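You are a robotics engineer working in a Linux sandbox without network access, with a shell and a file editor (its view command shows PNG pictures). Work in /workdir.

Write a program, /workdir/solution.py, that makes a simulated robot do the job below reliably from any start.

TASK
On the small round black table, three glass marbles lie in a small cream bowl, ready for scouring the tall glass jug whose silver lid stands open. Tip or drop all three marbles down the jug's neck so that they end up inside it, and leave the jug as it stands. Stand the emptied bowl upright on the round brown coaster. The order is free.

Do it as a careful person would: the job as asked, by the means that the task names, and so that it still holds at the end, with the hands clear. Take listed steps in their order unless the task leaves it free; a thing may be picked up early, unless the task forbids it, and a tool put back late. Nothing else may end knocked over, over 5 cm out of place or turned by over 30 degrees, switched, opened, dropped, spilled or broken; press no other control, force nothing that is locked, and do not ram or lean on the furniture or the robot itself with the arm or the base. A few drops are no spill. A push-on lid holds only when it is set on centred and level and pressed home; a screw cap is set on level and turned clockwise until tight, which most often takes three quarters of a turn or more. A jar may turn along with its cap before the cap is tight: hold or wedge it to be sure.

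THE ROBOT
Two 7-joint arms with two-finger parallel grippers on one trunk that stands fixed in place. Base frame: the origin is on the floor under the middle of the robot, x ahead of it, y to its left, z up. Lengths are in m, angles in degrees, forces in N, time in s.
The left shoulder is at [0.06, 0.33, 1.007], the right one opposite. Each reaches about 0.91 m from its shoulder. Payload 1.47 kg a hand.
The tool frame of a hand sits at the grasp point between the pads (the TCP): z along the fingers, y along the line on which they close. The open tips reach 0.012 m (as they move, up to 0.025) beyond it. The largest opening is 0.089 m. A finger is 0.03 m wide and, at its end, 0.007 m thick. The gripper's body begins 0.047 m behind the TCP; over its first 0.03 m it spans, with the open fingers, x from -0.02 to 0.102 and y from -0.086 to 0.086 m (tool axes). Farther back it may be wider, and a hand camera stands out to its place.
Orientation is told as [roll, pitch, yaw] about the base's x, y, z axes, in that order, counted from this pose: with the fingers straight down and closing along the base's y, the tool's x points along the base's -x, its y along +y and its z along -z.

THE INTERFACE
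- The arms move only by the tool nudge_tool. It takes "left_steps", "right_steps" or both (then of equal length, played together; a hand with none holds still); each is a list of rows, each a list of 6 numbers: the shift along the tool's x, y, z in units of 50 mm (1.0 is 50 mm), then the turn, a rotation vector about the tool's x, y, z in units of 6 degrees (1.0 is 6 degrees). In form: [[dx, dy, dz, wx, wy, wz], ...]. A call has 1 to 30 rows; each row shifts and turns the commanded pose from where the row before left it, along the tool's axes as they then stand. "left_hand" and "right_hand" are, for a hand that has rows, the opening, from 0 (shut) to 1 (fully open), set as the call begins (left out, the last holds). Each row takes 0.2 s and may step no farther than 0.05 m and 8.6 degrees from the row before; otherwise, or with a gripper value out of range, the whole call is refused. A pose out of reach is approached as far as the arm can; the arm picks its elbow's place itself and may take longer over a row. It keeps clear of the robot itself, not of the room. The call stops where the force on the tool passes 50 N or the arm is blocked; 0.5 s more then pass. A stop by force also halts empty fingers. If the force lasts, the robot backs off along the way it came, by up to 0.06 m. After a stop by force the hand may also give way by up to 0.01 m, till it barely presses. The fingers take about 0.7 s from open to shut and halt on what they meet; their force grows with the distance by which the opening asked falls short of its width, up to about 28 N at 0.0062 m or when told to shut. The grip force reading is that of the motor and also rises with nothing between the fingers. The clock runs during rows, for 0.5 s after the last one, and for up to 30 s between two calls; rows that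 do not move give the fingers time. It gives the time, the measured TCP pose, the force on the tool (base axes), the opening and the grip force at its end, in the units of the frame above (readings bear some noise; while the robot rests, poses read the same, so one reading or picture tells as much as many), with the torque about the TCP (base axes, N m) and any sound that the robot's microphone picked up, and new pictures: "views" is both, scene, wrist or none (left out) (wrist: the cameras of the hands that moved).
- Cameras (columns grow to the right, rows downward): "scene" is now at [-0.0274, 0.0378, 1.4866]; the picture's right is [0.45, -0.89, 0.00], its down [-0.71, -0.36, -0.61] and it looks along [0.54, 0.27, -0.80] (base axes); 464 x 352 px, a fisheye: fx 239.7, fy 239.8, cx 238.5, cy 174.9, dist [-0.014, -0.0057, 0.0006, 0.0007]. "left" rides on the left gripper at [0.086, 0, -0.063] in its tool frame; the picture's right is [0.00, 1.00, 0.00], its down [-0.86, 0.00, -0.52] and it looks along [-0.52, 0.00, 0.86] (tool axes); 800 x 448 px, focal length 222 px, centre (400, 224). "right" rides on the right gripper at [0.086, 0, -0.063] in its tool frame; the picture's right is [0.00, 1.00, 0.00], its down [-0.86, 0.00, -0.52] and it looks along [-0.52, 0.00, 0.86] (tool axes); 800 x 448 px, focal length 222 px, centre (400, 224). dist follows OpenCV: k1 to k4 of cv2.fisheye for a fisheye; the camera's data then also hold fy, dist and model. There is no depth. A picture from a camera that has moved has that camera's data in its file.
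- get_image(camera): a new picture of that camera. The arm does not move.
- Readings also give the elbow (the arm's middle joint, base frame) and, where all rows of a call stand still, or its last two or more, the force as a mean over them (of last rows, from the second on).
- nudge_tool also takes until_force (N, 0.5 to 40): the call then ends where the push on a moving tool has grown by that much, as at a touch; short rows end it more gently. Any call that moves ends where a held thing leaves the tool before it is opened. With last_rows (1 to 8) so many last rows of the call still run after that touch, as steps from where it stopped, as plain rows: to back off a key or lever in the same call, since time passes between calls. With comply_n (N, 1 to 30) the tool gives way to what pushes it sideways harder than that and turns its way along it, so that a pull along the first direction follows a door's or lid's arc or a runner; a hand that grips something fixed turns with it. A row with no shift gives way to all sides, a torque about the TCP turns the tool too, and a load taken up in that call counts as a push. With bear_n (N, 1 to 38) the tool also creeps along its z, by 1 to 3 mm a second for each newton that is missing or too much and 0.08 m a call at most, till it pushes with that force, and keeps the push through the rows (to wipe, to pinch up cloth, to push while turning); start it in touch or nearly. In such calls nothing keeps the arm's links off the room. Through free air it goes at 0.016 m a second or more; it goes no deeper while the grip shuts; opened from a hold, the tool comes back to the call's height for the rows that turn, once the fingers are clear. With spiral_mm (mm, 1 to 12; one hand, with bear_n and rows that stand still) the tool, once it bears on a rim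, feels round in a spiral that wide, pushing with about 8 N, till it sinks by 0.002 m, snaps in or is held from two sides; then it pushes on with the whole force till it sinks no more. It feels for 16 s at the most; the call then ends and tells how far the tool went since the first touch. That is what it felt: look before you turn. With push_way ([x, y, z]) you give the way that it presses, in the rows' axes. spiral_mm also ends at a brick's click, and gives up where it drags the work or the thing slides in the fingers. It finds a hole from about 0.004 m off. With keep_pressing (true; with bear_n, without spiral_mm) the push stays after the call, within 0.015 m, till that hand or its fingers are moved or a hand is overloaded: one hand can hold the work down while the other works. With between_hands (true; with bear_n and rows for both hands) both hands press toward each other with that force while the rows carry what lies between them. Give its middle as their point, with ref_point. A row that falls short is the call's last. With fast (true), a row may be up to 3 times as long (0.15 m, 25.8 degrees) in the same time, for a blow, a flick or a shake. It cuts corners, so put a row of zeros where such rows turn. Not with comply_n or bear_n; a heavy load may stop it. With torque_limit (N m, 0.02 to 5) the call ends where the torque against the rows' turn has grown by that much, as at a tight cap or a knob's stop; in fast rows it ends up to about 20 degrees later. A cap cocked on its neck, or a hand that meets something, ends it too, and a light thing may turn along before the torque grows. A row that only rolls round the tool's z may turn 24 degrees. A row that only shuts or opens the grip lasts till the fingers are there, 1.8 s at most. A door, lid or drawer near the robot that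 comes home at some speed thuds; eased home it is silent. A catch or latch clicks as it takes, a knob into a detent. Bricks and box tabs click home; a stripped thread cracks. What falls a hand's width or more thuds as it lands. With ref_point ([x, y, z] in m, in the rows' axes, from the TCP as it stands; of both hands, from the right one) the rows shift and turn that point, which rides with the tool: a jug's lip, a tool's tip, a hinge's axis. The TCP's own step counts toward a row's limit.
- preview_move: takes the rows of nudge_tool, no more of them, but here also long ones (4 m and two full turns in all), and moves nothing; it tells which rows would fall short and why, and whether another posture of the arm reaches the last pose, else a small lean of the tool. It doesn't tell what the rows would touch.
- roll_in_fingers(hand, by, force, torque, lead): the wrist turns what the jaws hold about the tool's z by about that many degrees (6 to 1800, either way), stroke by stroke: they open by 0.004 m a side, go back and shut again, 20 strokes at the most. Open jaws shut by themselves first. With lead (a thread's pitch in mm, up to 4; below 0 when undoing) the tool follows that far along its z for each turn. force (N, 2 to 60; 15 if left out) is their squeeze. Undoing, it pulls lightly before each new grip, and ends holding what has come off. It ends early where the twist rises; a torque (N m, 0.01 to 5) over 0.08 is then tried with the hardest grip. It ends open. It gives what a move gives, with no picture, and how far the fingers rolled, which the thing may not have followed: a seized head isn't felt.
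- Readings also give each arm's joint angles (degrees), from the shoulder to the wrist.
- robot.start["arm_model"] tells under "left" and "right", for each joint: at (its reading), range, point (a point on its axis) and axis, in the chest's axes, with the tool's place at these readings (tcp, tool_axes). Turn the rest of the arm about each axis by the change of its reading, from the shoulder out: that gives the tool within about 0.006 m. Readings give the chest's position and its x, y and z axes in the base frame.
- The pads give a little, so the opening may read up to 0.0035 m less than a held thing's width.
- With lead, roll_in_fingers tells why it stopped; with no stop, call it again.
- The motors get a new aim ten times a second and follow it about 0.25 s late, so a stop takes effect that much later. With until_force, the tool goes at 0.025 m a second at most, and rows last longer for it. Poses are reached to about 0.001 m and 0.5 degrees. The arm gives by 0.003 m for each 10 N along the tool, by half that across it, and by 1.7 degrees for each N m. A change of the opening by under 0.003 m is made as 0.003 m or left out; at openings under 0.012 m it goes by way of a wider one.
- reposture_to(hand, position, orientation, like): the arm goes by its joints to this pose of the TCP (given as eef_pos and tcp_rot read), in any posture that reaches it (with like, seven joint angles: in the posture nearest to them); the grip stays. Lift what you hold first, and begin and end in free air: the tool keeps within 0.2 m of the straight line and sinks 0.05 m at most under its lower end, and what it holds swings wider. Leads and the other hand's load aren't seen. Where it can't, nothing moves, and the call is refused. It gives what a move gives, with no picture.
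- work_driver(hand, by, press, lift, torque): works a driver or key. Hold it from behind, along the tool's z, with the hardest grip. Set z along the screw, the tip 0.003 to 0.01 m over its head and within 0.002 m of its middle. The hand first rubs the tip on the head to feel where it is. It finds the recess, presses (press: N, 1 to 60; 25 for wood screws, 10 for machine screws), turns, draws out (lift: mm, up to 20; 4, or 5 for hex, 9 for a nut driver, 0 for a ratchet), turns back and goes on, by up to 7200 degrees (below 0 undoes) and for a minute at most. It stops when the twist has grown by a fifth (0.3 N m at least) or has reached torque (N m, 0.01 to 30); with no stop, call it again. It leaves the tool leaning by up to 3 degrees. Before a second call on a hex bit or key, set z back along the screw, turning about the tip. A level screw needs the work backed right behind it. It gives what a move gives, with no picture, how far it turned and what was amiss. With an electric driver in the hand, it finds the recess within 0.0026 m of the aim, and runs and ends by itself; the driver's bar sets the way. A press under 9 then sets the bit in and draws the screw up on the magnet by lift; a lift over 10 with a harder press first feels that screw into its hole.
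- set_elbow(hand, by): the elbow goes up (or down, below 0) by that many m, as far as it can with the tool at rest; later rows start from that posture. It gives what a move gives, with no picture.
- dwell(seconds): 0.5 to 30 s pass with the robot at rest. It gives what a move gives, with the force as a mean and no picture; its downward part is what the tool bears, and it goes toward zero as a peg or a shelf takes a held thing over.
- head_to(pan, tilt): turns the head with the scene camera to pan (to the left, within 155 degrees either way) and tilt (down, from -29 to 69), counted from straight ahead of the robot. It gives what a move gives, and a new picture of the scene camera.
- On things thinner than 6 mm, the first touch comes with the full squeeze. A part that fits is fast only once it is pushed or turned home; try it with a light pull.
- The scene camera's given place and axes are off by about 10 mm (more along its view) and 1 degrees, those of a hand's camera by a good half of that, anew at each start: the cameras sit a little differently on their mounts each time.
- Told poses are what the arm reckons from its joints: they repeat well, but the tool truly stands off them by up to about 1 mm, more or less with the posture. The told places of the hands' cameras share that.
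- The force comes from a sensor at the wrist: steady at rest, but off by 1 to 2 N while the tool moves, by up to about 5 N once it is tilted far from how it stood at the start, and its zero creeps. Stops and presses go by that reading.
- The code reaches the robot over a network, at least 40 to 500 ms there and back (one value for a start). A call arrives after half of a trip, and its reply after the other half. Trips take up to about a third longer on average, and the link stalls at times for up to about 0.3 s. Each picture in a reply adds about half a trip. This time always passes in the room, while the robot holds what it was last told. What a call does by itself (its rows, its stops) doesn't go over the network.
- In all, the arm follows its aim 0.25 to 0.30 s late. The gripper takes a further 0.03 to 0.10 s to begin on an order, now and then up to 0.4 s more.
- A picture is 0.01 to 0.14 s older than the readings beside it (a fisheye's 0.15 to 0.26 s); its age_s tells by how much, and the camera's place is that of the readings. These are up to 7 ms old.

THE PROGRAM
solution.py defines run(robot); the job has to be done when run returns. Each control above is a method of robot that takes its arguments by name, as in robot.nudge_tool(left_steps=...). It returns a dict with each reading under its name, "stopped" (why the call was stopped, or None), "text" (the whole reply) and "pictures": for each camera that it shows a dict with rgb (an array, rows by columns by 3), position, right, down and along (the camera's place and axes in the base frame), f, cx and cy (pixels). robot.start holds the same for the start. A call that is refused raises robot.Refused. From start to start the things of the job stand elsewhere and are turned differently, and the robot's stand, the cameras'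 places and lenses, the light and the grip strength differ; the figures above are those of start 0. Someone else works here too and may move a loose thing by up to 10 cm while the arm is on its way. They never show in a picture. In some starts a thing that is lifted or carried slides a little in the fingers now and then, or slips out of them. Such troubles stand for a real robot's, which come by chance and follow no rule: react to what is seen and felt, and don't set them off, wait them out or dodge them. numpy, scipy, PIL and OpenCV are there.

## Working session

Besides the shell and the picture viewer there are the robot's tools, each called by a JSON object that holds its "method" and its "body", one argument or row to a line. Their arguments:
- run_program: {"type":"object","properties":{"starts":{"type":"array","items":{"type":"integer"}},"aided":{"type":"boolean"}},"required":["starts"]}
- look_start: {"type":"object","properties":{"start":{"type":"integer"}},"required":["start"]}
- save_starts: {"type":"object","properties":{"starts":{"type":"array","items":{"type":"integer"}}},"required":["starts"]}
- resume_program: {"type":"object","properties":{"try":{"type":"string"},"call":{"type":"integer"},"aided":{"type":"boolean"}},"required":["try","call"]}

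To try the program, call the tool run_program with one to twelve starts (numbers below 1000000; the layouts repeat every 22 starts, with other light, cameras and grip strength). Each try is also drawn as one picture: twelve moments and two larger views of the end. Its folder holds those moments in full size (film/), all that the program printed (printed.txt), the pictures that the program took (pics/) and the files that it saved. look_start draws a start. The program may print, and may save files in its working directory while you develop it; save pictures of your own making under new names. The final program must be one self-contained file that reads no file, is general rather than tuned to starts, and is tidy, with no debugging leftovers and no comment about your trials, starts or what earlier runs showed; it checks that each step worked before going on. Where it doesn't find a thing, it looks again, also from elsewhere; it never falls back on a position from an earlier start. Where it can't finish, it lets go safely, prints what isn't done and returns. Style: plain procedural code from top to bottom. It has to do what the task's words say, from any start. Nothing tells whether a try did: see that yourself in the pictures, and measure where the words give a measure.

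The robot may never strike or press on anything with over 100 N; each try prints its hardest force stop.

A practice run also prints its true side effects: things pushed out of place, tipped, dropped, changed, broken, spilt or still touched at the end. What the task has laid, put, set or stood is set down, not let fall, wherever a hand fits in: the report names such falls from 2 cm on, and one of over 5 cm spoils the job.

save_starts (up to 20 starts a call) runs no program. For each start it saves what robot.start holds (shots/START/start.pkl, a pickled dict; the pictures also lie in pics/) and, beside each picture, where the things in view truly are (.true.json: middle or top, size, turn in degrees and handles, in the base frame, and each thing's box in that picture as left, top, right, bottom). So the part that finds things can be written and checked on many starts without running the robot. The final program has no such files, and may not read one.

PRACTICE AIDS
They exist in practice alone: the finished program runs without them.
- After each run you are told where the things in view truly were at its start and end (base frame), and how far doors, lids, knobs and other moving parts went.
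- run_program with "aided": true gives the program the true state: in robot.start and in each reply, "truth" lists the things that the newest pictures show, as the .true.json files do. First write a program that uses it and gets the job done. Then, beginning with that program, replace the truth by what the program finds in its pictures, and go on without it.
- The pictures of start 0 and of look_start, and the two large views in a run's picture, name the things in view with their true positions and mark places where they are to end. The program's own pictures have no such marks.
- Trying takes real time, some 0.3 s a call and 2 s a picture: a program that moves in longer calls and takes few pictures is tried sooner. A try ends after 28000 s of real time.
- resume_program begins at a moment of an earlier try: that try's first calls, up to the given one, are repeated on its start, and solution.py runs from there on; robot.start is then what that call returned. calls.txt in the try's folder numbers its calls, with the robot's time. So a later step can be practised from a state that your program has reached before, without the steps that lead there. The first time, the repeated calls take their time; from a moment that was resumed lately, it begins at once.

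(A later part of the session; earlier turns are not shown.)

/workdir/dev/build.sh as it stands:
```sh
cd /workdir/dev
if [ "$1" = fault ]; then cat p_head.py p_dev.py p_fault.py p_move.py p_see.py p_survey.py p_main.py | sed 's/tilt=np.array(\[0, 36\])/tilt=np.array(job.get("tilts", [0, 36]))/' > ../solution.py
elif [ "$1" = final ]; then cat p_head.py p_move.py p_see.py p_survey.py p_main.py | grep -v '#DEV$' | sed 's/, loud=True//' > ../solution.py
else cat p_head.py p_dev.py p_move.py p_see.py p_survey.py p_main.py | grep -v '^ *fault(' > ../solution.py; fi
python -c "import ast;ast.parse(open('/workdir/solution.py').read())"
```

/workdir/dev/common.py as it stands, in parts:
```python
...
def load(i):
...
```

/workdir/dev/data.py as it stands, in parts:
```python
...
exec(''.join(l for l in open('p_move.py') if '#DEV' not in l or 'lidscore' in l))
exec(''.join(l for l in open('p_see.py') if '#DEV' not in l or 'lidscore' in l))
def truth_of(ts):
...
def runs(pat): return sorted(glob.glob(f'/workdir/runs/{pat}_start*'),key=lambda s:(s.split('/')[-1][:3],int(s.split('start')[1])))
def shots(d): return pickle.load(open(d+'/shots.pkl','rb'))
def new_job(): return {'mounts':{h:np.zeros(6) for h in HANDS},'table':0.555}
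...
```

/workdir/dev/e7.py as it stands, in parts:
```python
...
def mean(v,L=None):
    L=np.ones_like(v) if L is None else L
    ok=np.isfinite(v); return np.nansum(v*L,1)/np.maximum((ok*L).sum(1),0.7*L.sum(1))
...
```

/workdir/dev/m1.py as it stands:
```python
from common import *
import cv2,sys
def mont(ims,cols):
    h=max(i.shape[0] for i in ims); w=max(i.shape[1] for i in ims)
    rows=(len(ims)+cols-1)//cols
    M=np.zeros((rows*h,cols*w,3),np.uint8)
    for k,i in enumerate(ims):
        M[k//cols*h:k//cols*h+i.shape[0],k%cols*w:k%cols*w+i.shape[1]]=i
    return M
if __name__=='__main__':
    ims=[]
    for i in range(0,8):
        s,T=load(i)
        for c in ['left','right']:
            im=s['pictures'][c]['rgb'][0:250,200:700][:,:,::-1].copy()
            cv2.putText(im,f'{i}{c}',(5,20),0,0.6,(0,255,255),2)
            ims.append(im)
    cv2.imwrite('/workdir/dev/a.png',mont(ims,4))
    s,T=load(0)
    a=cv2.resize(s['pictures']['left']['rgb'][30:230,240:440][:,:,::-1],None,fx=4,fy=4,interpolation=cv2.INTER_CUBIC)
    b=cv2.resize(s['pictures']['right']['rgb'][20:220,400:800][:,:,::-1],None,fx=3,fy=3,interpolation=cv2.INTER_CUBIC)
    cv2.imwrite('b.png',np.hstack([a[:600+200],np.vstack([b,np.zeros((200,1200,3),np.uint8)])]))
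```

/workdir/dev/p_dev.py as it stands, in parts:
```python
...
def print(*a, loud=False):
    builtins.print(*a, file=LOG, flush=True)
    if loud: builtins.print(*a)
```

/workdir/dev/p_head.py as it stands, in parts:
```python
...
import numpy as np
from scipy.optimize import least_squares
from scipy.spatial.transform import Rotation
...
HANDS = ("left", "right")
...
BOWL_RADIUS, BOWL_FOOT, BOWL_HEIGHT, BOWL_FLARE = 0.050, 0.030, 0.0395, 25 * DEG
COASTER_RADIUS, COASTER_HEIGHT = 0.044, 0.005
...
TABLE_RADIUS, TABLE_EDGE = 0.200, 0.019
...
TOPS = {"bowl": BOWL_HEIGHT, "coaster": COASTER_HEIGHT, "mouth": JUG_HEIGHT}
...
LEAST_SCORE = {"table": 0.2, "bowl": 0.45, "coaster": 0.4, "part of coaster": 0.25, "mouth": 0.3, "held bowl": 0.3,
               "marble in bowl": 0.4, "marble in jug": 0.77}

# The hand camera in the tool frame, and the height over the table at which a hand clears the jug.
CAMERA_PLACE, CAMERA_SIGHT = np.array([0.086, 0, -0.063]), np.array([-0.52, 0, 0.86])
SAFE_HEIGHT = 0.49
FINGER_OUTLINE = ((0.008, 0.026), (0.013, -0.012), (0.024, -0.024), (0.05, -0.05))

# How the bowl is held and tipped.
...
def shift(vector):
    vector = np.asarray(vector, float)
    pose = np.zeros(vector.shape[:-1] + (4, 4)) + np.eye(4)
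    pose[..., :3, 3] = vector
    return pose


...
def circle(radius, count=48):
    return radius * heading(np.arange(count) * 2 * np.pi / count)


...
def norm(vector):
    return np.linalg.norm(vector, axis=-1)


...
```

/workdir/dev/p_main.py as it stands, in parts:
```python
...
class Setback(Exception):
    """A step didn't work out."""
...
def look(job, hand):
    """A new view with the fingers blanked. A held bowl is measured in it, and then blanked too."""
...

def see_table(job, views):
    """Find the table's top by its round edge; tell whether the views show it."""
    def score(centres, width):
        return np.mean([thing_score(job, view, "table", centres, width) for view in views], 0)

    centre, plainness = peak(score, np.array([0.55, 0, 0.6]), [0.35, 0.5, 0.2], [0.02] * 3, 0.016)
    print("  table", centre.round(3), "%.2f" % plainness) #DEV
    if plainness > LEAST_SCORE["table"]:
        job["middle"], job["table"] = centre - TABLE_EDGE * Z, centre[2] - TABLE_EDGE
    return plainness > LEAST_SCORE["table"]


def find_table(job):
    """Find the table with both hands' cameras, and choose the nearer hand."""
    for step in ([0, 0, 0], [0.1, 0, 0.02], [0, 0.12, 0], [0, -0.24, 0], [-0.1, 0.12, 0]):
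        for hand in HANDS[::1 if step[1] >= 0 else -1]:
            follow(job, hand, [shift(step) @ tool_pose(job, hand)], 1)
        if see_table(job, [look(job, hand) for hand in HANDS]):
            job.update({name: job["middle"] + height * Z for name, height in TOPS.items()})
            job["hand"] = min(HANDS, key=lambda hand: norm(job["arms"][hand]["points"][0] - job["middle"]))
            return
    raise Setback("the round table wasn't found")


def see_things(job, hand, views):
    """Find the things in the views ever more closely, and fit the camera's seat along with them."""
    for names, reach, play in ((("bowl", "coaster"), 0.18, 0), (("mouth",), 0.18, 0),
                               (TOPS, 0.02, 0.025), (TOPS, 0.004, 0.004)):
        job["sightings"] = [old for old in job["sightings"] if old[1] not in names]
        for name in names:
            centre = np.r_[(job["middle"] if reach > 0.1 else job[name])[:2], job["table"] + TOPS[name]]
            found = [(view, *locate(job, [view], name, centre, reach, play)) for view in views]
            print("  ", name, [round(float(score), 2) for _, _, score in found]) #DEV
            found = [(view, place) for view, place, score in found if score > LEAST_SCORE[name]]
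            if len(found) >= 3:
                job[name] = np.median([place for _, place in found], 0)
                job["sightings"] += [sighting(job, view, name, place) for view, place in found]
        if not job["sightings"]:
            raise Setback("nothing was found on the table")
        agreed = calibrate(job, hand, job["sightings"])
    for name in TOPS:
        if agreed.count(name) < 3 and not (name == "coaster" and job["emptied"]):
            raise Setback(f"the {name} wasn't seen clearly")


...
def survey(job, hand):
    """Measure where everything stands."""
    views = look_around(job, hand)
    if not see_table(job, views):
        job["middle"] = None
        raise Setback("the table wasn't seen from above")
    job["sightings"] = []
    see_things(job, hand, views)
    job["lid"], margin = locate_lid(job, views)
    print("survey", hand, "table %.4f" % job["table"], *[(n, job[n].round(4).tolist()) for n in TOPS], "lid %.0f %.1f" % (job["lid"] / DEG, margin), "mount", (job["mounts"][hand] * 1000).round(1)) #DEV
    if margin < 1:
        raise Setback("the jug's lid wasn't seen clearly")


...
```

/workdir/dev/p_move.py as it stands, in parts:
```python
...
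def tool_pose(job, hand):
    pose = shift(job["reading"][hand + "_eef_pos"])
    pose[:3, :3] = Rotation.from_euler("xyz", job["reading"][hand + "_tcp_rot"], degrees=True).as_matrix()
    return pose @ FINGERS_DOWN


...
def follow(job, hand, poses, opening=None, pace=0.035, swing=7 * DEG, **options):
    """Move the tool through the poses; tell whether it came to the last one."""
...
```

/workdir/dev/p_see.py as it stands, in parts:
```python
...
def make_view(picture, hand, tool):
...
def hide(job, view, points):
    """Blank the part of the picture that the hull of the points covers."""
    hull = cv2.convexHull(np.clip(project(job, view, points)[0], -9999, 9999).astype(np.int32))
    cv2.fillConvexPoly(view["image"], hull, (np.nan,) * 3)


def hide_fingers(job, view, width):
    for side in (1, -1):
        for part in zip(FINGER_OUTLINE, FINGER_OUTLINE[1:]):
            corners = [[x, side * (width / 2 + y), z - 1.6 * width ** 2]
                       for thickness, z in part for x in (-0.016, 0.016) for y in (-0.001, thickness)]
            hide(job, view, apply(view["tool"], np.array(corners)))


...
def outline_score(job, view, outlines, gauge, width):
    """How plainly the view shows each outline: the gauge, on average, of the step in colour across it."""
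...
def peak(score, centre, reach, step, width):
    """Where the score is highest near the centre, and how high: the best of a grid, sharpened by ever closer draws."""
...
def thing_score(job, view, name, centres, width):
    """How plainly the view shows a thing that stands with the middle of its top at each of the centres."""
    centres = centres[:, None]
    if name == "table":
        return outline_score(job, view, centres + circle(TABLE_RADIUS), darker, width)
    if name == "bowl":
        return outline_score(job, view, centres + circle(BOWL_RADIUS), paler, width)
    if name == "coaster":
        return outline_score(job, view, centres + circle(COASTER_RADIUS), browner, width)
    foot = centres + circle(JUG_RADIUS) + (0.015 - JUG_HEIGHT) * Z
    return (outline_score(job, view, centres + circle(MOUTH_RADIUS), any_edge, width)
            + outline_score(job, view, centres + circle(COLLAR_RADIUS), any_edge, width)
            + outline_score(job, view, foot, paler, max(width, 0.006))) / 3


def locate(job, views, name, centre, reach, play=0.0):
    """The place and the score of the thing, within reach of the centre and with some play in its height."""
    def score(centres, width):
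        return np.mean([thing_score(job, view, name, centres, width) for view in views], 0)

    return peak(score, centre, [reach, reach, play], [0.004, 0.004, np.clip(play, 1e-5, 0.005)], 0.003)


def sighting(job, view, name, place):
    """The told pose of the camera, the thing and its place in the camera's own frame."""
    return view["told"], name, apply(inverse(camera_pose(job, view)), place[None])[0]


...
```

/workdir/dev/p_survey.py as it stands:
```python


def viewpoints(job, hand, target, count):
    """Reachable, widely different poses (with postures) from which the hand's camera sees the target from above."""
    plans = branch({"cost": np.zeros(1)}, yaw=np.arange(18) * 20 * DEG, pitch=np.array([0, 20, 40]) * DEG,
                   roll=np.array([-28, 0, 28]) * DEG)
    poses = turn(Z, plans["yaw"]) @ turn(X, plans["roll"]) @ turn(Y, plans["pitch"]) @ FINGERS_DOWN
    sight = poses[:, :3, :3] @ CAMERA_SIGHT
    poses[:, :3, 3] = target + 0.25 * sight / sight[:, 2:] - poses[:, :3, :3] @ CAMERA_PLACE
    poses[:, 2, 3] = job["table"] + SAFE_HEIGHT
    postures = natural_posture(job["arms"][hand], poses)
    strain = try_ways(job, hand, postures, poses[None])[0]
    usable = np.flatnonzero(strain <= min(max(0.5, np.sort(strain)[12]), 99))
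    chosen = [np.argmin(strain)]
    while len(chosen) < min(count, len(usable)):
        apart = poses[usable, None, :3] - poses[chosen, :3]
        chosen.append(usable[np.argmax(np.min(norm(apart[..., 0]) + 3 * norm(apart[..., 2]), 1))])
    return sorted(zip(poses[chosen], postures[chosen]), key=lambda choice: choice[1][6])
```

```bash
cd /workdir/dev && cat > e19.py <<'EOF'
import os; os.environ['OMP_NUM_THREADS']=os.environ['OPENBLAS_NUM_THREADS']='1'
from data import *
from multiprocessing import Pool
cv2.setNumThreads(1)
IDS=sorted(int(d.split('/')[-1]) for d in glob.glob('/workdir/shots/*'))
def first_views(i):
    s,T=load(i); job=new_job(); job['reading']=s; V=[]
    for h in HANDS:
        v=make_view(s['pictures'][h],h,tool_pose(job,h)); hide_fingers(job,v,0.0889); V.append(v)
    return job,V,T
def one(i):
    job,V,T=first_views(i)
    def sc(name): return lambda c,w: np.mean([thing_score(job,v,name,c,w) for v in V],0)
    t0=time.process_time()
    c,s=peak(sc('table'),np.array([0.55,0,0.6]),[0.35,0.5,0.2],[0.02]*3,0.016); t1=time.process_time()
    out=[i,*c,s]
    for name,key in(('bowl','small cream bowl'),('coaster','leather coaster')):
        p,q=peak(sc(name),np.r_[c[:2],0.62],[0.18,0.18,0.22],[0.008,0.008,0.02],0.008)
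        out+=[p[2]-TOPS[name]-0.555,norm(p[:2]-T[key]['centre'][:2]) if key in T else -1,q]
    return out+[t1-t0,time.process_time()-t1]
if __name__=='__main__':
    R=np.array(Pool(2).map(one,IDS)); np.save('e19.npy',R)
    np.set_printoptions(suppress=True,linewidth=170,precision=3)
    print('old z err',np.percentile(R[:,3]-0.574,[0,1,5,50,95,100]),'score',np.percentile(R[:,4],[0,5,50]))
    print('bowl z err',np.percentile(R[:,5],[0,1,5,50,95,99,100]),'score',np.percentile(R[:,7],[0,5,50]))
    print('coaster z err',np.percentile(R[:,8],[0,1,5,50,95,99,100]),'score',np.percentile(R[:,10],[0,5,50]))
    print(R[(abs(R[:,3]-0.574)>0.03)|(abs(R[:,5])>0.03)|(abs(R[:,8])>0.03)|(R[:,7]<0.45)])
EOF
time python e19.py
```

```text
old z err [-0.211 -0.022 -0.009  0.004  0.016  0.024] score [0.222 0.286 0.423]
bowl z err [-0.041 -0.025 -0.019  0.006  0.021  0.032  0.033] score [0.471 0.511 0.793]
coaster z err [-0.037 -0.032 -0.023  0.006  0.025  0.03   0.101] score [0.455 0.486 0.703]
[[  10.       0.479   -0.005    0.581    0.357    0.031    0.013    0.533   -0.       0.006    0.523    0.402    0.915]
 [  11.       0.476   -0.054    0.57     0.395   -0.041    0.019    0.629   -0.037    0.011    0.666    0.438    0.922]
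 [ 141.       0.556   -0.084    0.363    0.286   -0.       0.007    0.931    0.       0.011    0.644    0.43     0.882]
 [1005.       0.514   -0.1      0.572    0.506   -0.004    0.009    0.611    0.101    0.164    0.463    0.45     0.961]
 [1013.       0.397    0.061    0.584    0.387    0.033    0.004    0.505    0.027    0.005    0.503    0.398    0.888]
 [1032.       0.479    0.075    0.57     0.468    0.016    0.007    0.889    0.03     0.021    0.628    0.457    0.949]
 [1041.       0.464   -0.003    0.58     0.608    0.018    0.008    0.756    0.03     0.013    0.558    0.457    0.951]
 [1047.       0.484    0.06     0.588    0.46    -0.02     0.004    0.937   -0.033    0.013    0.778    0.481    1.026]
 [1077.       0.566    0.007    0.549    0.248   -0.023    0.011    0.664   -0.032    0.017    0.681    0.438    0.995]
 [1097.       0.464    0.057    0.594    0.516    0.031    0.01     0.6      0.029    0.012    0.672    0.398    0.903]
 [1099.       0.56     0.017    0.556    0.289    0.032    0.008    0.531   -0.009    0.008    0.51     0.448    0.972]]
real	1m43.954s
user	2m49.298s
sys	0m31.463s
```

```bash
cd /workdir/dev && mkdir -p old/v13 && cp p_*.py old/v13/ && for d in ../runs/0{08,09,10,11,12}_start*; do grep '^  table' $d/log.txt 2>/dev/null | tail -n +2 | awk '{print $NF}'; done | sort -n | head -8 | tr '\n' ' '; grep -n 'SAFE_HEIGHT\|see_table\|"table"' p_head.py p_move.py p_see.py p_survey.py p_main.py | cut -c1-170
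python - <<'EOF'
def sub(path, old, new, n=1):
    s=open(path).read(); assert s.count(old)==n,(path,old,s.count(old)); open(path,'w').write(s.replace(old,new))
sub('p_see.py','''        return outline_score(job, view, centres + circle(TABLE_RADIUS), darker, width)''','''        return outline_score(job, view, centres + circle(TABLE_RADIUS) + TABLE_EDGE * Z, darker, width)''')
sub('p_see.py','def locate(job, views, name, centre, reach, play=0.0):','def locate(job, views, name, centre, reach, play=0.0, grain=0.004):')
sub('p_see.py','[0.004, 0.004, np.clip(play, 1e-5, 0.005)], 0.003)','[grain, grain, np.clip(play, 1e-5, 1.25 * grain)], 0.75 * grain)')
s=open('p_main.py').read()
a=s.index('def see_table'); b=s.index('def see_things')
s=s[:a]+'''def see_table(job, views):
    """The middle of the table's top, or None. Its shelf has the same outline, so the things on it tell the height."""
    middle, score = locate(job, views, "table", np.array([0.65, 0, 0.6]), 0.45, 0.2, 0.02)
    found = {name: locate(job, views, name, np.r_[middle[:2], 0.6 + TOPS[name]], 0.18, 0.2, 0.01)
             for name in ("bowl", "coaster")}
    heights = [place[2] - TOPS[name] for name, (place, plainness) in found.items() if plainness > LEAST_SCORE[name]]
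    print("  first table", middle.round(3), "%.2f" % score, np.round(heights, 3)) #DEV
    if score < LEAST_SCORE["table"] or not heights:
        return None
    return np.r_[middle[:2], max(middle[2], *heights)]


def find_table(job):
    """Find the table with both hands' cameras, and choose the nearer hand."""
    for step in ([0, 0, 0], [0.1, 0, 0.02], [0, 0.12, 0], [0, -0.24, 0], [-0.1, 0.12, 0]):
        for hand in HANDS[::1 if step[1] >= 0 else -1]:
            follow(job, hand, [shift(step) @ tool_pose(job, hand)], 1)
        job["middle"] = see_table(job, [look(job, hand) for hand in HANDS])
        if job["middle"] is not None:
            job.update({name: job["middle"] + height * Z for name, height in TOPS.items()})
            job["safe height"] = job["middle"][2] + SAFE_HEIGHT
            job["hand"] = min(HANDS, key=lambda hand: norm(job["arms"][hand]["points"][0] - job["middle"]))
            return
    raise Setback("the round table wasn't found")


'''+s[b:]
open('p_main.py','w').write(s)
sub('p_main.py','''    if not see_table(job, views):
        job["middle"] = None
        raise Setback("the table wasn't seen from above")
    job["sightings"] = []
    see_things(job, hand, views)
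''','''    middle, score = locate(job, views, "table", job["middle"], 0.2, 0.2, 0.02)
    print("  table", middle.round(3), "%.2f" % score) #DEV
    if score < LEAST_SCORE["table"]:
        job["middle"] = None
        raise Setback("the table wasn't seen from above")
    job.update({"middle": middle, "table": middle[2], "sightings": []})
    see_things(job, hand, views)
    job["safe height"] = job["table"] + SAFE_HEIGHT
''')
s=open('p_main.py').read()
s=s.replace('job["table"] + SAFE_HEIGHT','job["safe height"]').replace('job["safe height"] = job["safe height"]','job["safe height"] = job["table"] + SAFE_HEIGHT')
open('p_main.py','w').write(s)
sub('p_survey.py','job["table"] + SAFE_HEIGHT','job["safe height"]')
EOF
grep -n 'safe height' p_*.py | cut -c1-150
cat > e20.py <<'EOF'
from e19 import *
src=open('p_main.py').read(); exec(''.join(l for l in src[src.index('def see_table'):src.index('def find_table')].splitlines(True) if '#DEV' not in l))
def two(i):
    job,V,T=first_views(i); t=time.process_time(); m=see_table(job,V)
    return [i,*(m if m is not None else [np.nan]*3),time.process_time()-t]
if __name__=='__main__':
    R=np.array(Pool(2).map(two,IDS)); np.set_printoptions(suppress=True,linewidth=170,precision=3)
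    print('none',R[np.isnan(R[:,3]),0]); print('z err',np.nanpercentile(R[:,3]-0.555,[0,1,5,50,95,99,100]),'time',R[:,4].mean())
    med=np.array([np.nanmedian(R[R[:,0]%22==i%22,1:3],0) for i in R[:,0]]); print('xy err',np.nanpercentile(norm(R[:,1:3]-med),[50,95,100]))
    print(R[abs(R[:,3]-0.565)>0.03])
EOF
time python e20.py
```

```text
0.22 0.23 0.25 0.25 0.25 0.26 0.27 0.27 p_head.py:33:LEAST_SCORE = {"table": 0.2, "bowl": 0.45, "coaster": 0.4, "part of coaster": 0.25, "mouth": 0.3, "held bowl": 0.3,
p_head.py:38:SAFE_HEIGHT = 0.49
p_move.py:157:        lowest = np.min(centres[:, 1:, 2] - radii[1:], 1) - job["table"]
p_move.py:164:                + penalty(points[:, 5, 2] - job["table"], 0.15, 0.2) + penalty(lowest, 0.01, 0.015)
p_see.py:96:    if name == "table":
p_see.py:140:    guess = known = np.concatenate([job["mounts"][hand], [job["table"]]] + [job[name][:2] for name in TOPS])
p_see.py:143:    job["mounts"][hand], job["table"] = guess[:6], guess[6]
p_survey.py:10:    poses[:, 2, 3] = job["table"] + SAFE_HEIGHT
p_main.py:46:def see_table(job, views):
p_main.py:49:        return np.mean([thing_score(job, view, "table", centres, width) for view in views], 0)
p_main.py:53:    if plainness > LEAST_SCORE["table"]:
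p_main.py:54:        job["middle"], job["table"] = centre - TABLE_EDGE * Z, centre[2] - TABLE_EDGE
p_main.py:55:    return plainness > LEAST_SCORE["table"]
p_main.py:63:        if see_table(job, [look(job, hand) for hand in HANDS]):
p_main.py:76:            centre = np.r_[(job["middle"] if reach > 0.1 else job[name])[:2], job["table"] + TOPS[name]]
p_main.py:109:    if not see_table(job, views):
p_main.py:115:    print("survey", hand, "table %.4f" % job["table"], *[(n, job[n].round(4).tolist()) for n in TOPS], "lid %.0f %.1f" % (job["lid"] / DEG, margin), "mount"
p_main.py:177:        follow(job, hand, [shift(max(job["table"] + SAFE_HEIGHT - pose[2, 3], 0) * Z) @ pose])
p_main.py:190:    for place in apply(upright([*centre[:2], job["table"] + SAFE_HEIGHT], job["setbacks"]), circle(0.05, 3)):
p_main.py:234:    print("refit", hand, "table %.4f" % job["table"], *[(n, job[n].round(4).tolist()) for n in TOPS], "mount", (job["mounts"][hand] * 1000).round(1)) #DEV
p_main.py:354:    poses[:, 2, 3] = job["table"] + SAFE_HEIGHT
p_main.py:380:    spots[:, 2] = job["table"] + BOWL_HEIGHT
p_main.py:66:            job["safe height"] = job["middle"][2] + SAFE_HEIGHT
p_main.py:118:    job["safe height"] = job["table"] + SAFE_HEIGHT
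p_main.py:182:        follow(job, hand, [shift(max(job["safe height"] - pose[2, 3], 0) * Z) @ pose])
p_main.py:195:    for place in apply(upright([*centre[:2], job["safe height"]], job["setbacks"]), circle(0.05, 3)):
p_main.py:359:    poses[:, 2, 3] = job["safe height"]
p_survey.py:10:    poses[:, 2, 3] = job["safe height"]
none [  11. 1077.]
z err [-0.012 -0.005  0.     0.012  0.028  0.032  0.054] time 1.2544822408156031
xy err [0.007 0.015 0.019]
[[1038.       0.506    0.121    0.609    1.247]]
real	1m33.351s
user	2m34.124s
sys	0m27.393s
```

```bash
cd /workdir/dev && python - <<'EOF'
def sub(path, old, new, n=1):
    s=open(path).read(); assert s.count(old)==n,(path,old,s.count(old)); open(path,'w').write(s.replace(old,new))
sub('p_main.py','''            job["safe height"] = job["middle"][2] + SAFE_HEIGHT
''','''            job["table"], job["safe height"] = job["middle"][2], job["middle"][2] + SAFE_HEIGHT
''')
sub('p_see.py','TABLE_EDGE * Z, darker, width)','TABLE_EDGE * Z, darker, max(width, 0.012))')
EOF
cat > e21.py <<'EOF'
from e19 import *
def two(i):
    job,V,T=first_views(i)
    m,s=locate(job,V,"table",np.array([0.65,0,0.6]),0.45,0.2,0.02)
    F=[locate(job,V,n,np.r_[m[:2],0.6+TOPS[n]],0.18,0.2,0.01) for n in('bowl','coaster')]
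    for v in V: hide(job,v,np.r_[m[:2],0.57]+np.r_[circle(0.24),circle(0.24)-0.22*Z])
    m2,s2=locate(job,V,"table",np.array([0.65,0,0.6]),0.45,0.2,0.02)
    return [i,*m,s,s2,F[0][0][2]-TOPS['bowl'],F[0][1],F[1][0][2]-TOPS['coaster'],F[1][1]]
def sur(d):
    if not os.path.exists(d+'/shots.pkl'): return None
    S=[s for s in shots(d) if s['tag'] in('look_around','<listcomp>','survey')][:5]; job=new_job(); V=[]
    if len(S)<5: return None
    for s in S:
        v=make_view(s['pic'],s['hand'],s['tool']); hide_fingers(job,v,s['width']); V.append(v)
    m,s=locate(job,V,"table",np.array([0.5,0,0.57]),0.2,0.2,0.02); return [*m,s]
if __name__=='__main__':
    np.set_printoptions(suppress=True,linewidth=170,precision=3)
    R=np.array(Pool(2).map(two,IDS)); P=[0,1,5,50,95,99,100]
    for n,k in(('z',3),('score',4),('false',5),('bowl z',6),('bowl s',7),('co z',8),('co s',9)): print(n,np.percentile(R[:,k],P))
    print('best thing',np.percentile(R[:,[7,9]].max(1),P))
    print(R[(R[:,[7,9]].max(1)<0.55)|(abs(R[:,3]-0.555)>0.03)|(R[:,0]==11)|(R[:,0]==1077)])
    Q=np.array([x for x in Pool(2).map(sur,runs('00[89]')+runs('01[012]')) if x]); print(len(Q),np.percentile(Q[:,2],P),np.percentile(Q[:,3],P))
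EOF
time python e21.py
```

```text
z [0.535 0.541 0.548 0.56  0.571 0.668 0.775]
score [0.381 0.397 0.424 0.562 0.673 0.688 0.711]
false [0.213 0.221 0.229 0.279 0.387 0.434 0.496]
bowl z [0.53  0.533 0.537 0.562 0.58  0.671 0.775]
bowl s [0.271 0.364 0.499 0.789 0.96  0.981 0.987]
co z [0.522 0.529 0.534 0.562 0.578 0.604 0.805]
co s [0.149 0.285 0.475 0.703 0.832 0.877 0.886]
best thing [0.271 0.372 0.521 0.806 0.96  0.981 0.987]
[[   3.       0.457    0.007    0.566    0.57     0.281    0.566    0.507    0.57     0.521]
 [   8.       0.489   -0.01     0.561    0.55     0.274    0.575    0.516    0.565    0.455]
 [  10.       0.479   -0.005    0.575    0.445    0.237    0.586    0.533    0.555    0.523]
 [  11.       1.003    0.02     0.775    0.432    0.496    0.775    0.288    0.805    0.149]
 [  14.       0.455   -0.04     0.591    0.653    0.343    0.577    0.876    0.58     0.678]
 [  29.       0.467    0.02     0.549    0.51     0.337    0.561    0.525    0.547    0.51 ]
 [1013.       0.402    0.055    0.571    0.483    0.35     0.587    0.501    0.57     0.503]
 [1023.       0.48    -0.027    0.551    0.605    0.353    0.575    0.519    0.575    0.475]
 [1038.       0.515    0.116    0.56     0.447    0.266    0.609    0.498    0.575    0.485]
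 [1049.       0.51    -0.089    0.556    0.424    0.281    0.556    0.534    0.534    0.478]
 [1064.       0.494   -0.006    0.554    0.502    0.294    0.544    0.54     0.538    0.461]
 [1071.       0.508   -0.119    0.55     0.415    0.299    0.575    0.537    0.583    0.487]
 [1077.       1.034   -0.1      0.719    0.381    0.365    0.712    0.271    0.616    0.171]
 [1091.       0.498    0.058    0.557    0.41     0.276    0.569    0.522    0.561    0.46 ]
 [1096.       0.408    0.071    0.563    0.604    0.236    0.573    0.499    0.566    0.518]
 [1099.       0.555    0.019    0.535    0.388    0.328    0.586    0.538    0.546    0.51 ]]
41 [0.54  0.541 0.547 0.558 0.57  0.573 0.574] [0.338 0.367 0.44  0.555 0.677 0.693 0.693]
real	2m13.947s
user	3m42.776s
sys	0m37.520s
```

```bash
cd /workdir/dev && cat > e22.py <<'EOF'
from e19 import *
from scipy.ndimage import maximum_filter
def laid(job, views):
    grid = np.moveaxis(np.mgrid[0.15:1.1:0.012, -0.55:0.55:0.012, 0.33:0.82:0.02], 0, -1)
    total = 0
    for name, height, span in (("table", 0, 1), ("bowl", BOWL_HEIGHT, 27), ("coaster", COASTER_HEIGHT, 27)):
        scores = [[thing_score(job, view, name, part.reshape(-1, 3) + height * Z, 0.009) for part in grid] for view in views]
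        total = total + maximum_filter(np.mean(scores, 0).reshape(grid.shape[:3]), (span, span, 1)) / 3
    return grid,total
def two(i):
    job,V,T=first_views(i); t=time.process_time()
    g,s=laid(job,V); t=time.process_time()-t
    m=g.reshape(-1,3)[np.argmax(s)]
    return [i,*m,s.max(),s[g[...,2]<0.5].max(),s[norm((g-m)[...,:2])>0.15].max(),s[norm((g-m)[...,:2])>0.45].max(),t]
if __name__=='__main__':
    np.set_printoptions(suppress=True,linewidth=170,precision=3)
    R=np.array(Pool(2).map(two,IDS)); P=[0,1,5,50,95,99,100]; np.save('e22.npy',R)
    for n,k in(('z',3),('score',4),('low',5),('aside',6),('far',7),('t',8)): print(n,np.percentile(R[:,k],P))
    print('margin low',np.percentile(R[:,4]-R[:,5],P),'aside',np.percentile(R[:,4]-R[:,6],P))
    med=np.array([np.nanmedian(R[R[:,0]%22==i%22,1:3],0) for i in R[:,0]]); print('xy err',np.nanpercentile(norm(R[:,1:3]-med),[50,95,100]))
    print(R[np.argsort(R[:,4]-R[:,5])[:5]]); print(R[np.isin(R[:,0],[11,141,1077])])
EOF
time python e22.py
```

```text
z [0.53  0.53  0.55  0.55  0.57  0.582 0.59 ]
score [0.524 0.539 0.613 0.755 0.834 0.849 0.853]
low [0.376 0.381 0.391 0.444 0.565 0.609 0.626]
aside [0.428 0.443 0.491 0.629 0.667 0.678 0.684]
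far [0.25  0.259 0.265 0.299 0.354 0.374 0.378]
t [4.414 4.434 4.575 5.125 5.516 5.616 5.678]
margin low [0.059 0.082 0.111 0.304 0.396 0.436 0.449] aside [0.054 0.071 0.084 0.138 0.184 0.195 0.205]
xy err [0.008 0.017 0.024]
[[  11.       0.486   -0.046    0.53     0.666    0.607    0.595    0.371    4.414]
 [1061.       0.426    0.05     0.55     0.62     0.543    0.498    0.288    5.019]
 [1077.       0.57     0.002    0.53     0.715    0.626    0.632    0.281    5.253]
 [  26.       0.534    0.11     0.53     0.639    0.55     0.558    0.288    4.688]
 [1071.       0.51    -0.118    0.55     0.534    0.438    0.428    0.304    4.734]]
[[  11.       0.486   -0.046    0.53     0.666    0.607    0.595    0.371    4.414]
 [ 141.       0.558   -0.082    0.55     0.737    0.423    0.635    0.314    4.981]
 [1077.       0.57     0.002    0.53     0.715    0.626    0.632    0.281    5.253]]
real	6m14.207s
user	10m18.244s
sys	1m45.525s
```

```bash
cd /workdir/dev && python - <<'EOF'
def sub(path, old, new, n=1):
    s=open(path).read(); assert s.count(old)==n,(path,old,s.count(old)); open(path,'w').write(s.replace(old,new))
s=open('p_main.py').read()
a=s.index('def see_table'); b=s.index('def see_things')
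s=s[:a]+'''def find_table(job):
    """Find the table roughly with both hands' cameras, and choose the nearer hand."""
    for step in ([0, 0, 0], [0.1, 0, 0.02], [0, 0.12, 0], [0, -0.24, 0], [-0.1, 0.12, 0]):
        for hand in HANDS[::1 if step[1] >= 0 else -1]:
            follow(job, hand, [shift(step) @ tool_pose(job, hand)], 1)
        middle, score = locate_laid_table(job, [look(job, hand) for hand in HANDS])
        print("  first table", middle.round(3), "%.2f" % score) #DEV
        if score > LEAST_SCORE["laid table"]:
            job.update({"middle": middle, "table": middle[2], "safe height": middle[2] + SAFE_HEIGHT + ROUGH_MARGIN})
            job.update({name: middle + height * Z for name, height in TOPS.items()})
            job["hand"] = min(HANDS, key=lambda hand: norm(job["arms"][hand]["points"][0] - middle))
            return
    raise Setback("the round table wasn't found")


'''+s[b:]
open('p_main.py','w').write(s)
sub('p_main.py','job["middle"], 0.2, 0.2, 0.02)','job["middle"], 0.1, 0.05, 0.02)')
sub('p_see.py','''def sighting(job, view, name, place):''','''def locate_laid_table(job, views):
    """The middle and the score of a dark disc with the bowl and the coaster on it, which tell it from its shelf."""
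    grid = np.moveaxis(np.mgrid[0.2:0.9:0.012, -0.5:0.5:0.012, 0.33:0.82:0.02], 0, -1)
    total = 0
    for name, height, span in (("table", 0, 1), ("bowl", BOWL_HEIGHT, 27), ("coaster", COASTER_HEIGHT, 27)):
        scores = [[thing_score(job, view, name, part.reshape(-1, 3) + height * Z, 0.009) for part in grid]
                  for view in views]
        total = total + maximum_filter(np.mean(scores, 0).reshape(grid.shape[:3]), (span, span, 1)) / 3
    return grid.reshape(-1, 3)[np.argmax(total)], total.max()


def sighting(job, view, name, place):''')
sub('p_head.py','from scipy.optimize','from scipy.ndimage import maximum_filter\nfrom scipy.optimize')
sub('p_head.py','''LEAST_SCORE = {"table": 0.2, "bowl": 0.45, "coaster": 0.4, "part of coaster": 0.25, "mouth": 0.3, "held bowl": 0.3,
               "marble in bowl": 0.4, "marble in jug": 0.77}''','''LEAST_SCORE = {"laid table": 0.48, "table": 0.25, "bowl": 0.45, "coaster": 0.4, "part of coaster": 0.25, "mouth": 0.3,
               "held bowl": 0.3, "marble in bowl": 0.4, "marble in jug": 0.77}''')
sub('p_head.py','''# The hand camera in the tool frame, and the height over the table at which a hand clears the jug.
CAMERA_PLACE, CAMERA_SIGHT = np.array([0.086, 0, -0.063]), np.array([-0.52, 0, 0.86])
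SAFE_HEIGHT = 0.49
FINGER_OUTLINE = ((0.008, 0.026), (0.013, -0.012), (0.024, -0.024), (0.05, -0.05))
''','''# The hand camera in the tool frame, and a finger's thickness at places along the tool's z.
CAMERA_PLACE, CAMERA_SIGHT = np.array([0.086, 0, -0.063]), np.array([-0.52, 0, 0.86])
FINGER_OUTLINE = ((0.008, 0.026), (0.013, -0.012), (0.024, -0.024), (0.05, -0.05))

# The height over the table at which a hand clears the jug, and what is added while the table is only roughly known.
SAFE_HEIGHT, ROUGH_MARGIN = 0.49, 0.03
''')
EOF
sh build.sh
```

```text
(no output)
```

{"method": "run_program", "body": {
  "starts": [141,143,144,145,146,147,148,149,150,151,152,153]
}}

```text
start 141: the program ran to its end; ended at 142 s after 72 calls; force stops 0; side effects: none; picture: runs/020_start141/film.png
truly, at the start (base frame, m): marble middle [0.548, -0.19, 0.57], turned -49.0 degrees; claret jug middle [0.532, -0.003, 0.705], turned -49.0 degrees; marble middle [0.544, -0.163, 0.57], turned -49.0 degrees; marble middle [0.522, -0.182, 0.57], turned -49.0 degrees; small cream bowl middle [0.538, -0.179, 0.576], turned -49.0 degrees; leather coaster middle [0.723, -0.118, 0.558], turned 126.0 degrees; claret jug lid middle [0.556, -0.031, 0.891], turned to 100.0 degrees (shut 0.0, open 100.0)
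truly, at the end (base frame, m): marble middle [0.491, 0.036, 0.573], turned -172.0 degrees; claret jug middle [0.532, -0.003, 0.705], turned -49.0 degrees; marble middle [0.507, 0.052, 0.573], turned -87.0 degrees; small cream bowl middle [0.724, -0.118, 0.582], turned -51.0 degrees; leather coaster middle [0.722, -0.118, 0.558], turned 126.0 degrees; claret jug lid middle [0.556, -0.031, 0.891], turned to 100.0 degrees (shut 0.0, open 100.0)
truly, parts that move: claret jug lid turns from 0 (shut) to 100 (open) degrees: 100 at the start, 100 to 100 on the way, 100 at the end
Done: the marbles are in the jug and the bowl stands on the coaster.

start 143: the program ran to its end; ended at 117 s after 72 calls; force stops 0; side effects: none; picture: runs/020_start143/film.png
truly, at the start (base frame, m): marble middle [0.495, 0.078, 0.57], turned 137.0 degrees; claret jug middle [0.478, -0.099, 0.705], turned -40.0 degrees; marble middle [0.502, 0.052, 0.57], turned 137.0 degrees; marble middle [0.521, 0.073, 0.57], turned 137.0 degrees; small cream bowl middle [0.506, 0.068, 0.576], turned 137.0 degrees; leather coaster middle [0.333, -0.001, 0.558], turned -50.0 degrees; claret jug lid middle [0.506, -0.123, 0.891], turned to 100.0 degrees (shut 0.0, open 100.0)
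truly, at the end (base frame, m): marble middle [0.44, -0.12, 0.573], turned 176.0 degrees; claret jug middle [0.478, -0.099, 0.705], turned -40.0 degrees; marble middle [0.476, -0.042, 0.573], turned -140.0 degrees; marble middle [0.463, -0.112, 0.573], turned 158.0 degrees; small cream bowl middle [0.335, -0.001, 0.582], turned 82.0 degrees; leather coaster middle [0.333, -0.001, 0.558], turned -50.0 degrees; claret jug lid middle [0.506, -0.123, 0.891], turned to 100.0 degrees (shut 0.0, open 100.0)
truly, parts that move: claret jug lid turns from 0 (shut) to 100 (open) degrees: 100 at the start, 100 to 100 on the way, 100 at the end
Done: the marbles are in the jug and the bowl stands on the coaster.

start 144: the program ran to its end; ended at 133 s after 72 calls; force stops 0; side effects: none; picture: runs/020_start144/film.png
truly, at the start (base frame, m): marble middle [0.474, -0.098, 0.57], turned -50.0 degrees; claret jug middle [0.439, 0.107, 0.705], turned -61.0 degrees; marble middle [0.47, -0.072, 0.57], turned -50.0 degrees; marble middle [0.448, -0.09, 0.57], turned -50.0 degrees; small cream bowl middle [0.464, -0.087, 0.576], turned -50.0 degrees; leather coaster middle [0.585, -0.027, 0.558], turned -76.0 degrees; claret jug lid middle [0.458, 0.074, 0.891], turned to 100.0 degrees (shut 0.0, open 100.0)
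truly, at the end (base frame, m): claret jug middle [0.439, 0.107, 0.705], turned -61.0 degrees; marble middle [0.436, 0.143, 0.573], turned -139.0 degrees; marble middle [0.42, 0.108, 0.573], turned 148.0 degrees; small cream bowl middle [0.585, -0.031, 0.582], turned -1.0 degrees; leather coaster middle [0.585, -0.027, 0.558], turned -76.0 degrees; claret jug lid middle [0.457, 0.074, 0.891], turned to 100.0 degrees (shut 0.0, open 100.0)
truly, parts that move: claret jug lid turns from 0 (shut) to 100 (open) degrees: 100 at the start, 100 to 100 on the way, 100 at the end
Done: the marbles are in the jug and the bowl stands on the coaster.

start 145: the program ran to its end; ended at 116 s after 72 calls; force stops 0; side effects: none; picture: runs/020_start145/film.png
truly, at the start (base frame, m): marble middle [0.473, -0.057, 0.57], turned -49.0 degrees; claret jug middle [0.518, 0.144, 0.705], turned -1.0 degrees; marble middle [0.468, -0.031, 0.57], turned -49.0 degrees; marble middle [0.447, -0.049, 0.57], turned -49.0 degrees; small cream bowl middle [0.463, -0.046, 0.576], turned -49.0 degrees; leather coaster middle [0.638, 0.007, 0.558], turned -144.0 degrees; claret jug lid middle [0.555, 0.143, 0.891], turned to 100.0 degrees (shut 0.0, open 100.0)
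truly, at the end (base frame, m): claret jug middle [0.518, 0.144, 0.705], turned -1.0 degrees; marble middle [0.486, 0.156, 0.573], turned -34.0 degrees; small cream bowl middle [0.637, 0.002, 0.582], turned -44.0 degrees; leather coaster middle [0.638, 0.007, 0.558], turned -144.0 degrees; claret jug lid middle [0.555, 0.143, 0.891], turned to 100.0 degrees (shut 0.0, open 100.0)
truly, parts that move: claret jug lid turns from 0 (shut) to 100 (open) degrees: 100 at the start, 100 to 100 on the way, 100 at the end
Done: the marbles are in the jug and the bowl stands on the coaster.

start 146: the program ran to its end; ended at 111 s after 72 calls; force stops 0; side effects: none; picture: runs/020_start146/film.png
truly, at the start (base frame, m): marble middle [0.504, 0.066, 0.57], turned 132.0 degrees; claret jug middle [0.463, -0.129, 0.705], turned -141.0 degrees; marble middle [0.509, 0.04, 0.57], turned 132.0 degrees; marble middle [0.53, 0.058, 0.57], turned 132.0 degrees; small cream bowl middle [0.514, 0.055, 0.576], turned 132.0 degrees; leather coaster middle [0.388, 0.025, 0.558], turned 118.0 degrees; claret jug lid middle [0.434, -0.152, 0.891], turned to 100.0 degrees (shut 0.0, open 100.0)
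truly, at the end (base frame, m): marble middle [0.459, -0.158, 0.573], turned 124.0 degrees; claret jug middle [0.463, -0.129, 0.705], turned -141.0 degrees; marble middle [0.503, -0.137, 0.573], turned -15.0 degrees; marble middle [0.473, -0.106, 0.573], turned 72.0 degrees; small cream bowl middle [0.388, 0.024, 0.582], turned 131.0 degrees; leather coaster middle [0.388, 0.025, 0.558], turned 117.0 degrees; claret jug lid middle [0.434, -0.152, 0.891], turned to 100.0 degrees (shut 0.0, open 100.0)
truly, parts that move: claret jug lid turns from 0 (shut) to 100 (open) degrees: 100 at the start, 100 to 100 on the way, 100 at the end
Done: the marbles are in the jug and the bowl stands on the coaster.

start 147: the program ran to its end; ended at 127 s after 72 calls; force stops 0; side effects: none; picture: runs/020_start147/film.png
truly, at the start (base frame, m): marble middle [0.49, -0.221, 0.57], turned -48.0 degrees; claret jug middle [0.467, -0.009, 0.705], turned -55.0 degrees; marble middle [0.485, -0.194, 0.57], turned -48.0 degrees; marble middle [0.464, -0.213, 0.57], turned -48.0 degrees; small cream bowl middle [0.48, -0.21, 0.576], turned -48.0 degrees; leather coaster middle [0.619, -0.105, 0.558], turned 160.0 degrees; claret jug lid middle [0.488, -0.04, 0.891], turned to 100.0 degrees (shut 0.0, open 100.0)
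truly, at the end (base frame, m): marble middle [0.461, -0.013, 0.573], turned -113.0 degrees; claret jug middle [0.467, -0.009, 0.705], turned -55.0 degrees; marble middle [0.412, -0.015, 0.573], turned 28.0 degrees; marble middle [0.484, 0.033, 0.573], turned -55.0 degrees; small cream bowl middle [0.62, -0.106, 0.582], turned -48.0 degrees; leather coaster middle [0.619, -0.105, 0.558], turned 160.0 degrees; claret jug lid middle [0.488, -0.04, 0.891], turned to 100.0 degrees (shut 0.0, open 100.0)
truly, parts that move: claret jug lid turns from 0 (shut) to 100 (open) degrees: 100 at the start, 100 to 100 on the way, 100 at the end
Done: the marbles are in the jug and the bowl stands on the coaster.

start 148: the program ran to its end; ended at 128 s after 72 calls; force stops 0; side effects: none; picture: runs/020_start148/film.png
truly, at the start (base frame, m): marble middle [0.403, -0.07, 0.57], turned -45.0 degrees; claret jug middle [0.385, 0.134, 0.705], turned 134.0 degrees; marble middle [0.397, -0.044, 0.57], turned -45.0 degrees; marble middle [0.377, -0.063, 0.57], turned -45.0 degrees; small cream bowl middle [0.393, -0.059, 0.576], turned -45.0 degrees; leather coaster middle [0.544, -0.034, 0.558], turned 59.0 degrees; claret jug lid middle [0.359, 0.161, 0.891], turned to 100.0 degrees (shut 0.0, open 100.0)
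truly, at the end (base frame, m): marble middle [0.401, 0.097, 0.573], turned -111.0 degrees; claret jug middle [0.385, 0.134, 0.705], turned 134.0 degrees; marble middle [0.409, 0.119, 0.573], turned -15.0 degrees; marble middle [0.355, 0.115, 0.573], turned 4.0 degrees; small cream bowl middle [0.547, -0.033, 0.582], turned -64.0 degrees; leather coaster middle [0.544, -0.034, 0.558], turned 59.0 degrees; claret jug lid middle [0.359, 0.161, 0.891], turned to 100.0 degrees (shut 0.0, open 100.0)
truly, parts that move: claret jug lid turns from 0 (shut) to 100 (open) degrees: 100 at the start, 100 to 100 on the way, 100 at the end
Done: the marbles are in the jug and the bowl stands on the coaster.

start 149: the program ran to its end; ended at 131 s after 72 calls; force stops 0; side effects: none; picture: runs/020_start149/film.png
truly, at the start (base frame, m): marble middle [0.465, -0.165, 0.57], turned -45.0 degrees; claret jug middle [0.494, 0.038, 0.705], turned -21.0 degrees; marble middle [0.459, -0.138, 0.57], turned -45.0 degrees; marble middle [0.439, -0.158, 0.57], turned -45.0 degrees; small cream bowl middle [0.455, -0.154, 0.576], turned -45.0 degrees; leather coaster middle [0.623, -0.075, 0.558], turned 40.0 degrees; claret jug lid middle [0.529, 0.025, 0.891], turned to 100.0 degrees (shut 0.0, open 100.0)
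truly, at the end (base frame, m): marble middle [0.471, 0.091, 0.573], turned -68.0 degrees; claret jug middle [0.494, 0.038, 0.705], turned -21.0 degrees; marble middle [0.517, 0.077, 0.573], turned 98.0 degrees; marble middle [0.438, 0.028, 0.573], turned 64.0 degrees; small cream bowl middle [0.625, -0.077, 0.582], turned -76.0 degrees; leather coaster middle [0.623, -0.075, 0.558], turned 40.0 degrees; claret jug lid middle [0.529, 0.025, 0.891], turned to 100.0 degrees (shut 0.0, open 100.0)
truly, parts that move: claret jug lid turns from 0 (shut) to 100 (open) degrees: 100 at the start, 100 to 100 on the way, 100 at the end
Done: the marbles are in the jug and the bowl stands on the coaster.

start 150: the program ran to its end; ended at 130 s after 72 calls; force stops 0; side effects: none; picture: runs/020_start150/film.png
truly, at the start (base frame, m): marble middle [0.4, -0.037, 0.57], turned -43.0 degrees; claret jug middle [0.441, 0.18, 0.705], turned -38.0 degrees; marble middle [0.393, -0.012, 0.57], turned -43.0 degrees; marble middle [0.374, -0.032, 0.57], turned -43.0 degrees; small cream bowl middle [0.389, -0.027, 0.576], turned -43.0 degrees; leather coaster middle [0.552, 0.066, 0.558], turned -37.0 degrees; claret jug lid middle [0.47, 0.157, 0.891], turned to 100.0 degrees (shut 0.0, open 100.0)
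truly, at the end (base frame, m): marble middle [0.466, 0.22, 0.573], turned -4.0 degrees; claret jug middle [0.441, 0.18, 0.705], turned -38.0 degrees; marble middle [0.417, 0.212, 0.573], turned -41.0 degrees; small cream bowl middle [0.552, 0.066, 0.582], turned -39.0 degrees; leather coaster middle [0.552, 0.066, 0.558], turned -37.0 degrees; claret jug lid middle [0.47, 0.157, 0.891], turned to 100.0 degrees (shut 0.0, open 100.0)
truly, parts that move: claret jug lid turns from 0 (shut) to 100 (open) degrees: 100 at the start, 100 to 100 on the way, 100 at the end
Done: the marbles are in the jug and the bowl stands on the coaster.

start 151: the program ran to its end; ended at 143 s after 74 calls; force stops 0; side effects: none; picture: runs/020_start151/film.png
truly, at the start (base frame, m): marble middle [0.457, -0.048, 0.57], turned -48.0 degrees; claret jug middle [0.421, 0.159, 0.705], turned 17.0 degrees; marble middle [0.452, -0.021, 0.57], turned -48.0 degrees; marble middle [0.432, -0.04, 0.57], turned -48.0 degrees; small cream bowl middle [0.447, -0.037, 0.576], turned -48.0 degrees; leather coaster middle [0.565, 0.0, 0.558], turned 52.0 degrees; claret jug lid middle [0.457, 0.17, 0.891], turned to 100.0 degrees (shut 0.0, open 100.0)
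truly, at the end (base frame, m): marble middle [0.441, 0.139, 0.573], turned -136.0 degrees; claret jug middle [0.421, 0.159, 0.705], turned 17.0 degrees; marble middle [0.427, 0.189, 0.573], turned 100.0 degrees; marble middle [0.371, 0.168, 0.573], turned 13.0 degrees; small cream bowl middle [0.566, -0.002, 0.582], turned -52.0 degrees; leather coaster middle [0.565, 0.0, 0.558], turned 52.0 degrees; claret jug lid middle [0.457, 0.17, 0.891], turned to 100.0 degrees (shut 0.0, open 100.0)
truly, parts that move: claret jug lid turns from 0 (shut) to 100 (open) degrees: 100 at the start, 100 to 100 on the way, 100 at the end
Done: the marbles are in the jug and the bowl stands on the coaster.

start 152: the program ran to its end; ended at 132 s after 72 calls; force stops 0; side effects: none; picture: runs/020_start152/film.png
truly, at the start (base frame, m): marble middle [0.462, -0.021, 0.57], turned -51.0 degrees; claret jug middle [0.41, 0.189, 0.705], turned 36.0 degrees; marble middle [0.459, 0.005, 0.57], turned -51.0 degrees; marble middle [0.437, -0.012, 0.57], turned -51.0 degrees; small cream bowl middle [0.453, -0.01, 0.576], turned -51.0 degrees; leather coaster middle [0.59, 0.131, 0.558], turned -65.0 degrees; claret jug lid middle [0.44, 0.211, 0.891], turned to 100.0 degrees (shut 0.0, open 100.0)
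truly, at the end (base frame, m): marble middle [0.357, 0.185, 0.573], turned 128.0 degrees; claret jug middle [0.41, 0.189, 0.705], turned 36.0 degrees; marble middle [0.437, 0.181, 0.573], turned 77.0 degrees; small cream bowl middle [0.59, 0.128, 0.582], turned -37.0 degrees; leather coaster middle [0.59, 0.131, 0.558], turned -65.0 degrees; claret jug lid middle [0.44, 0.211, 0.891], turned to 100.0 degrees (shut 0.0, open 100.0)
truly, parts that move: claret jug lid turns from 0 (shut) to 100 (open) degrees: 100 at the start, 100 to 100 on the way, 100 at the end
Done: the marbles are in the jug and the bowl stands on the coaster.

start 153: the program ran to its end; ended at 134 s after 72 calls; force stops 0; side effects: none; picture: runs/020_start153/film.png
truly, at the start (base frame, m): marble middle [0.482, -0.065, 0.57], turned -85.0 degrees; claret jug middle [0.626, 0.102, 0.705], turned 5.0 degrees; marble middle [0.494, -0.041, 0.57], turned -85.0 degrees; marble middle [0.466, -0.043, 0.57], turned -85.0 degrees; small cream bowl middle [0.481, -0.05, 0.576], turned -85.0 degrees; leather coaster middle [0.631, -0.052, 0.558], turned 67.0 degrees; claret jug lid middle [0.663, 0.105, 0.891], turned to 100.0 degrees (shut 0.0, open 100.0)
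truly, at the end (base frame, m): marble middle [0.59, 0.112, 0.573], turned -135.0 degrees; claret jug middle [0.626, 0.102, 0.705], turned 5.0 degrees; marble middle [0.615, 0.124, 0.573], turned 15.0 degrees; small cream bowl middle [0.63, -0.053, 0.582], turned -105.0 degrees; leather coaster middle [0.631, -0.052, 0.558], turned 67.0 degrees; claret jug lid middle [0.663, 0.105, 0.891], turned to 100.0 degrees (shut 0.0, open 100.0)
truly, parts that move: claret jug lid turns from 0 (shut) to 100 (open) degrees: 100 at the start, 100 to 100 on the way, 100 at the end
Done: the marbles are in the jug and the bowl stands on the coaster.
```

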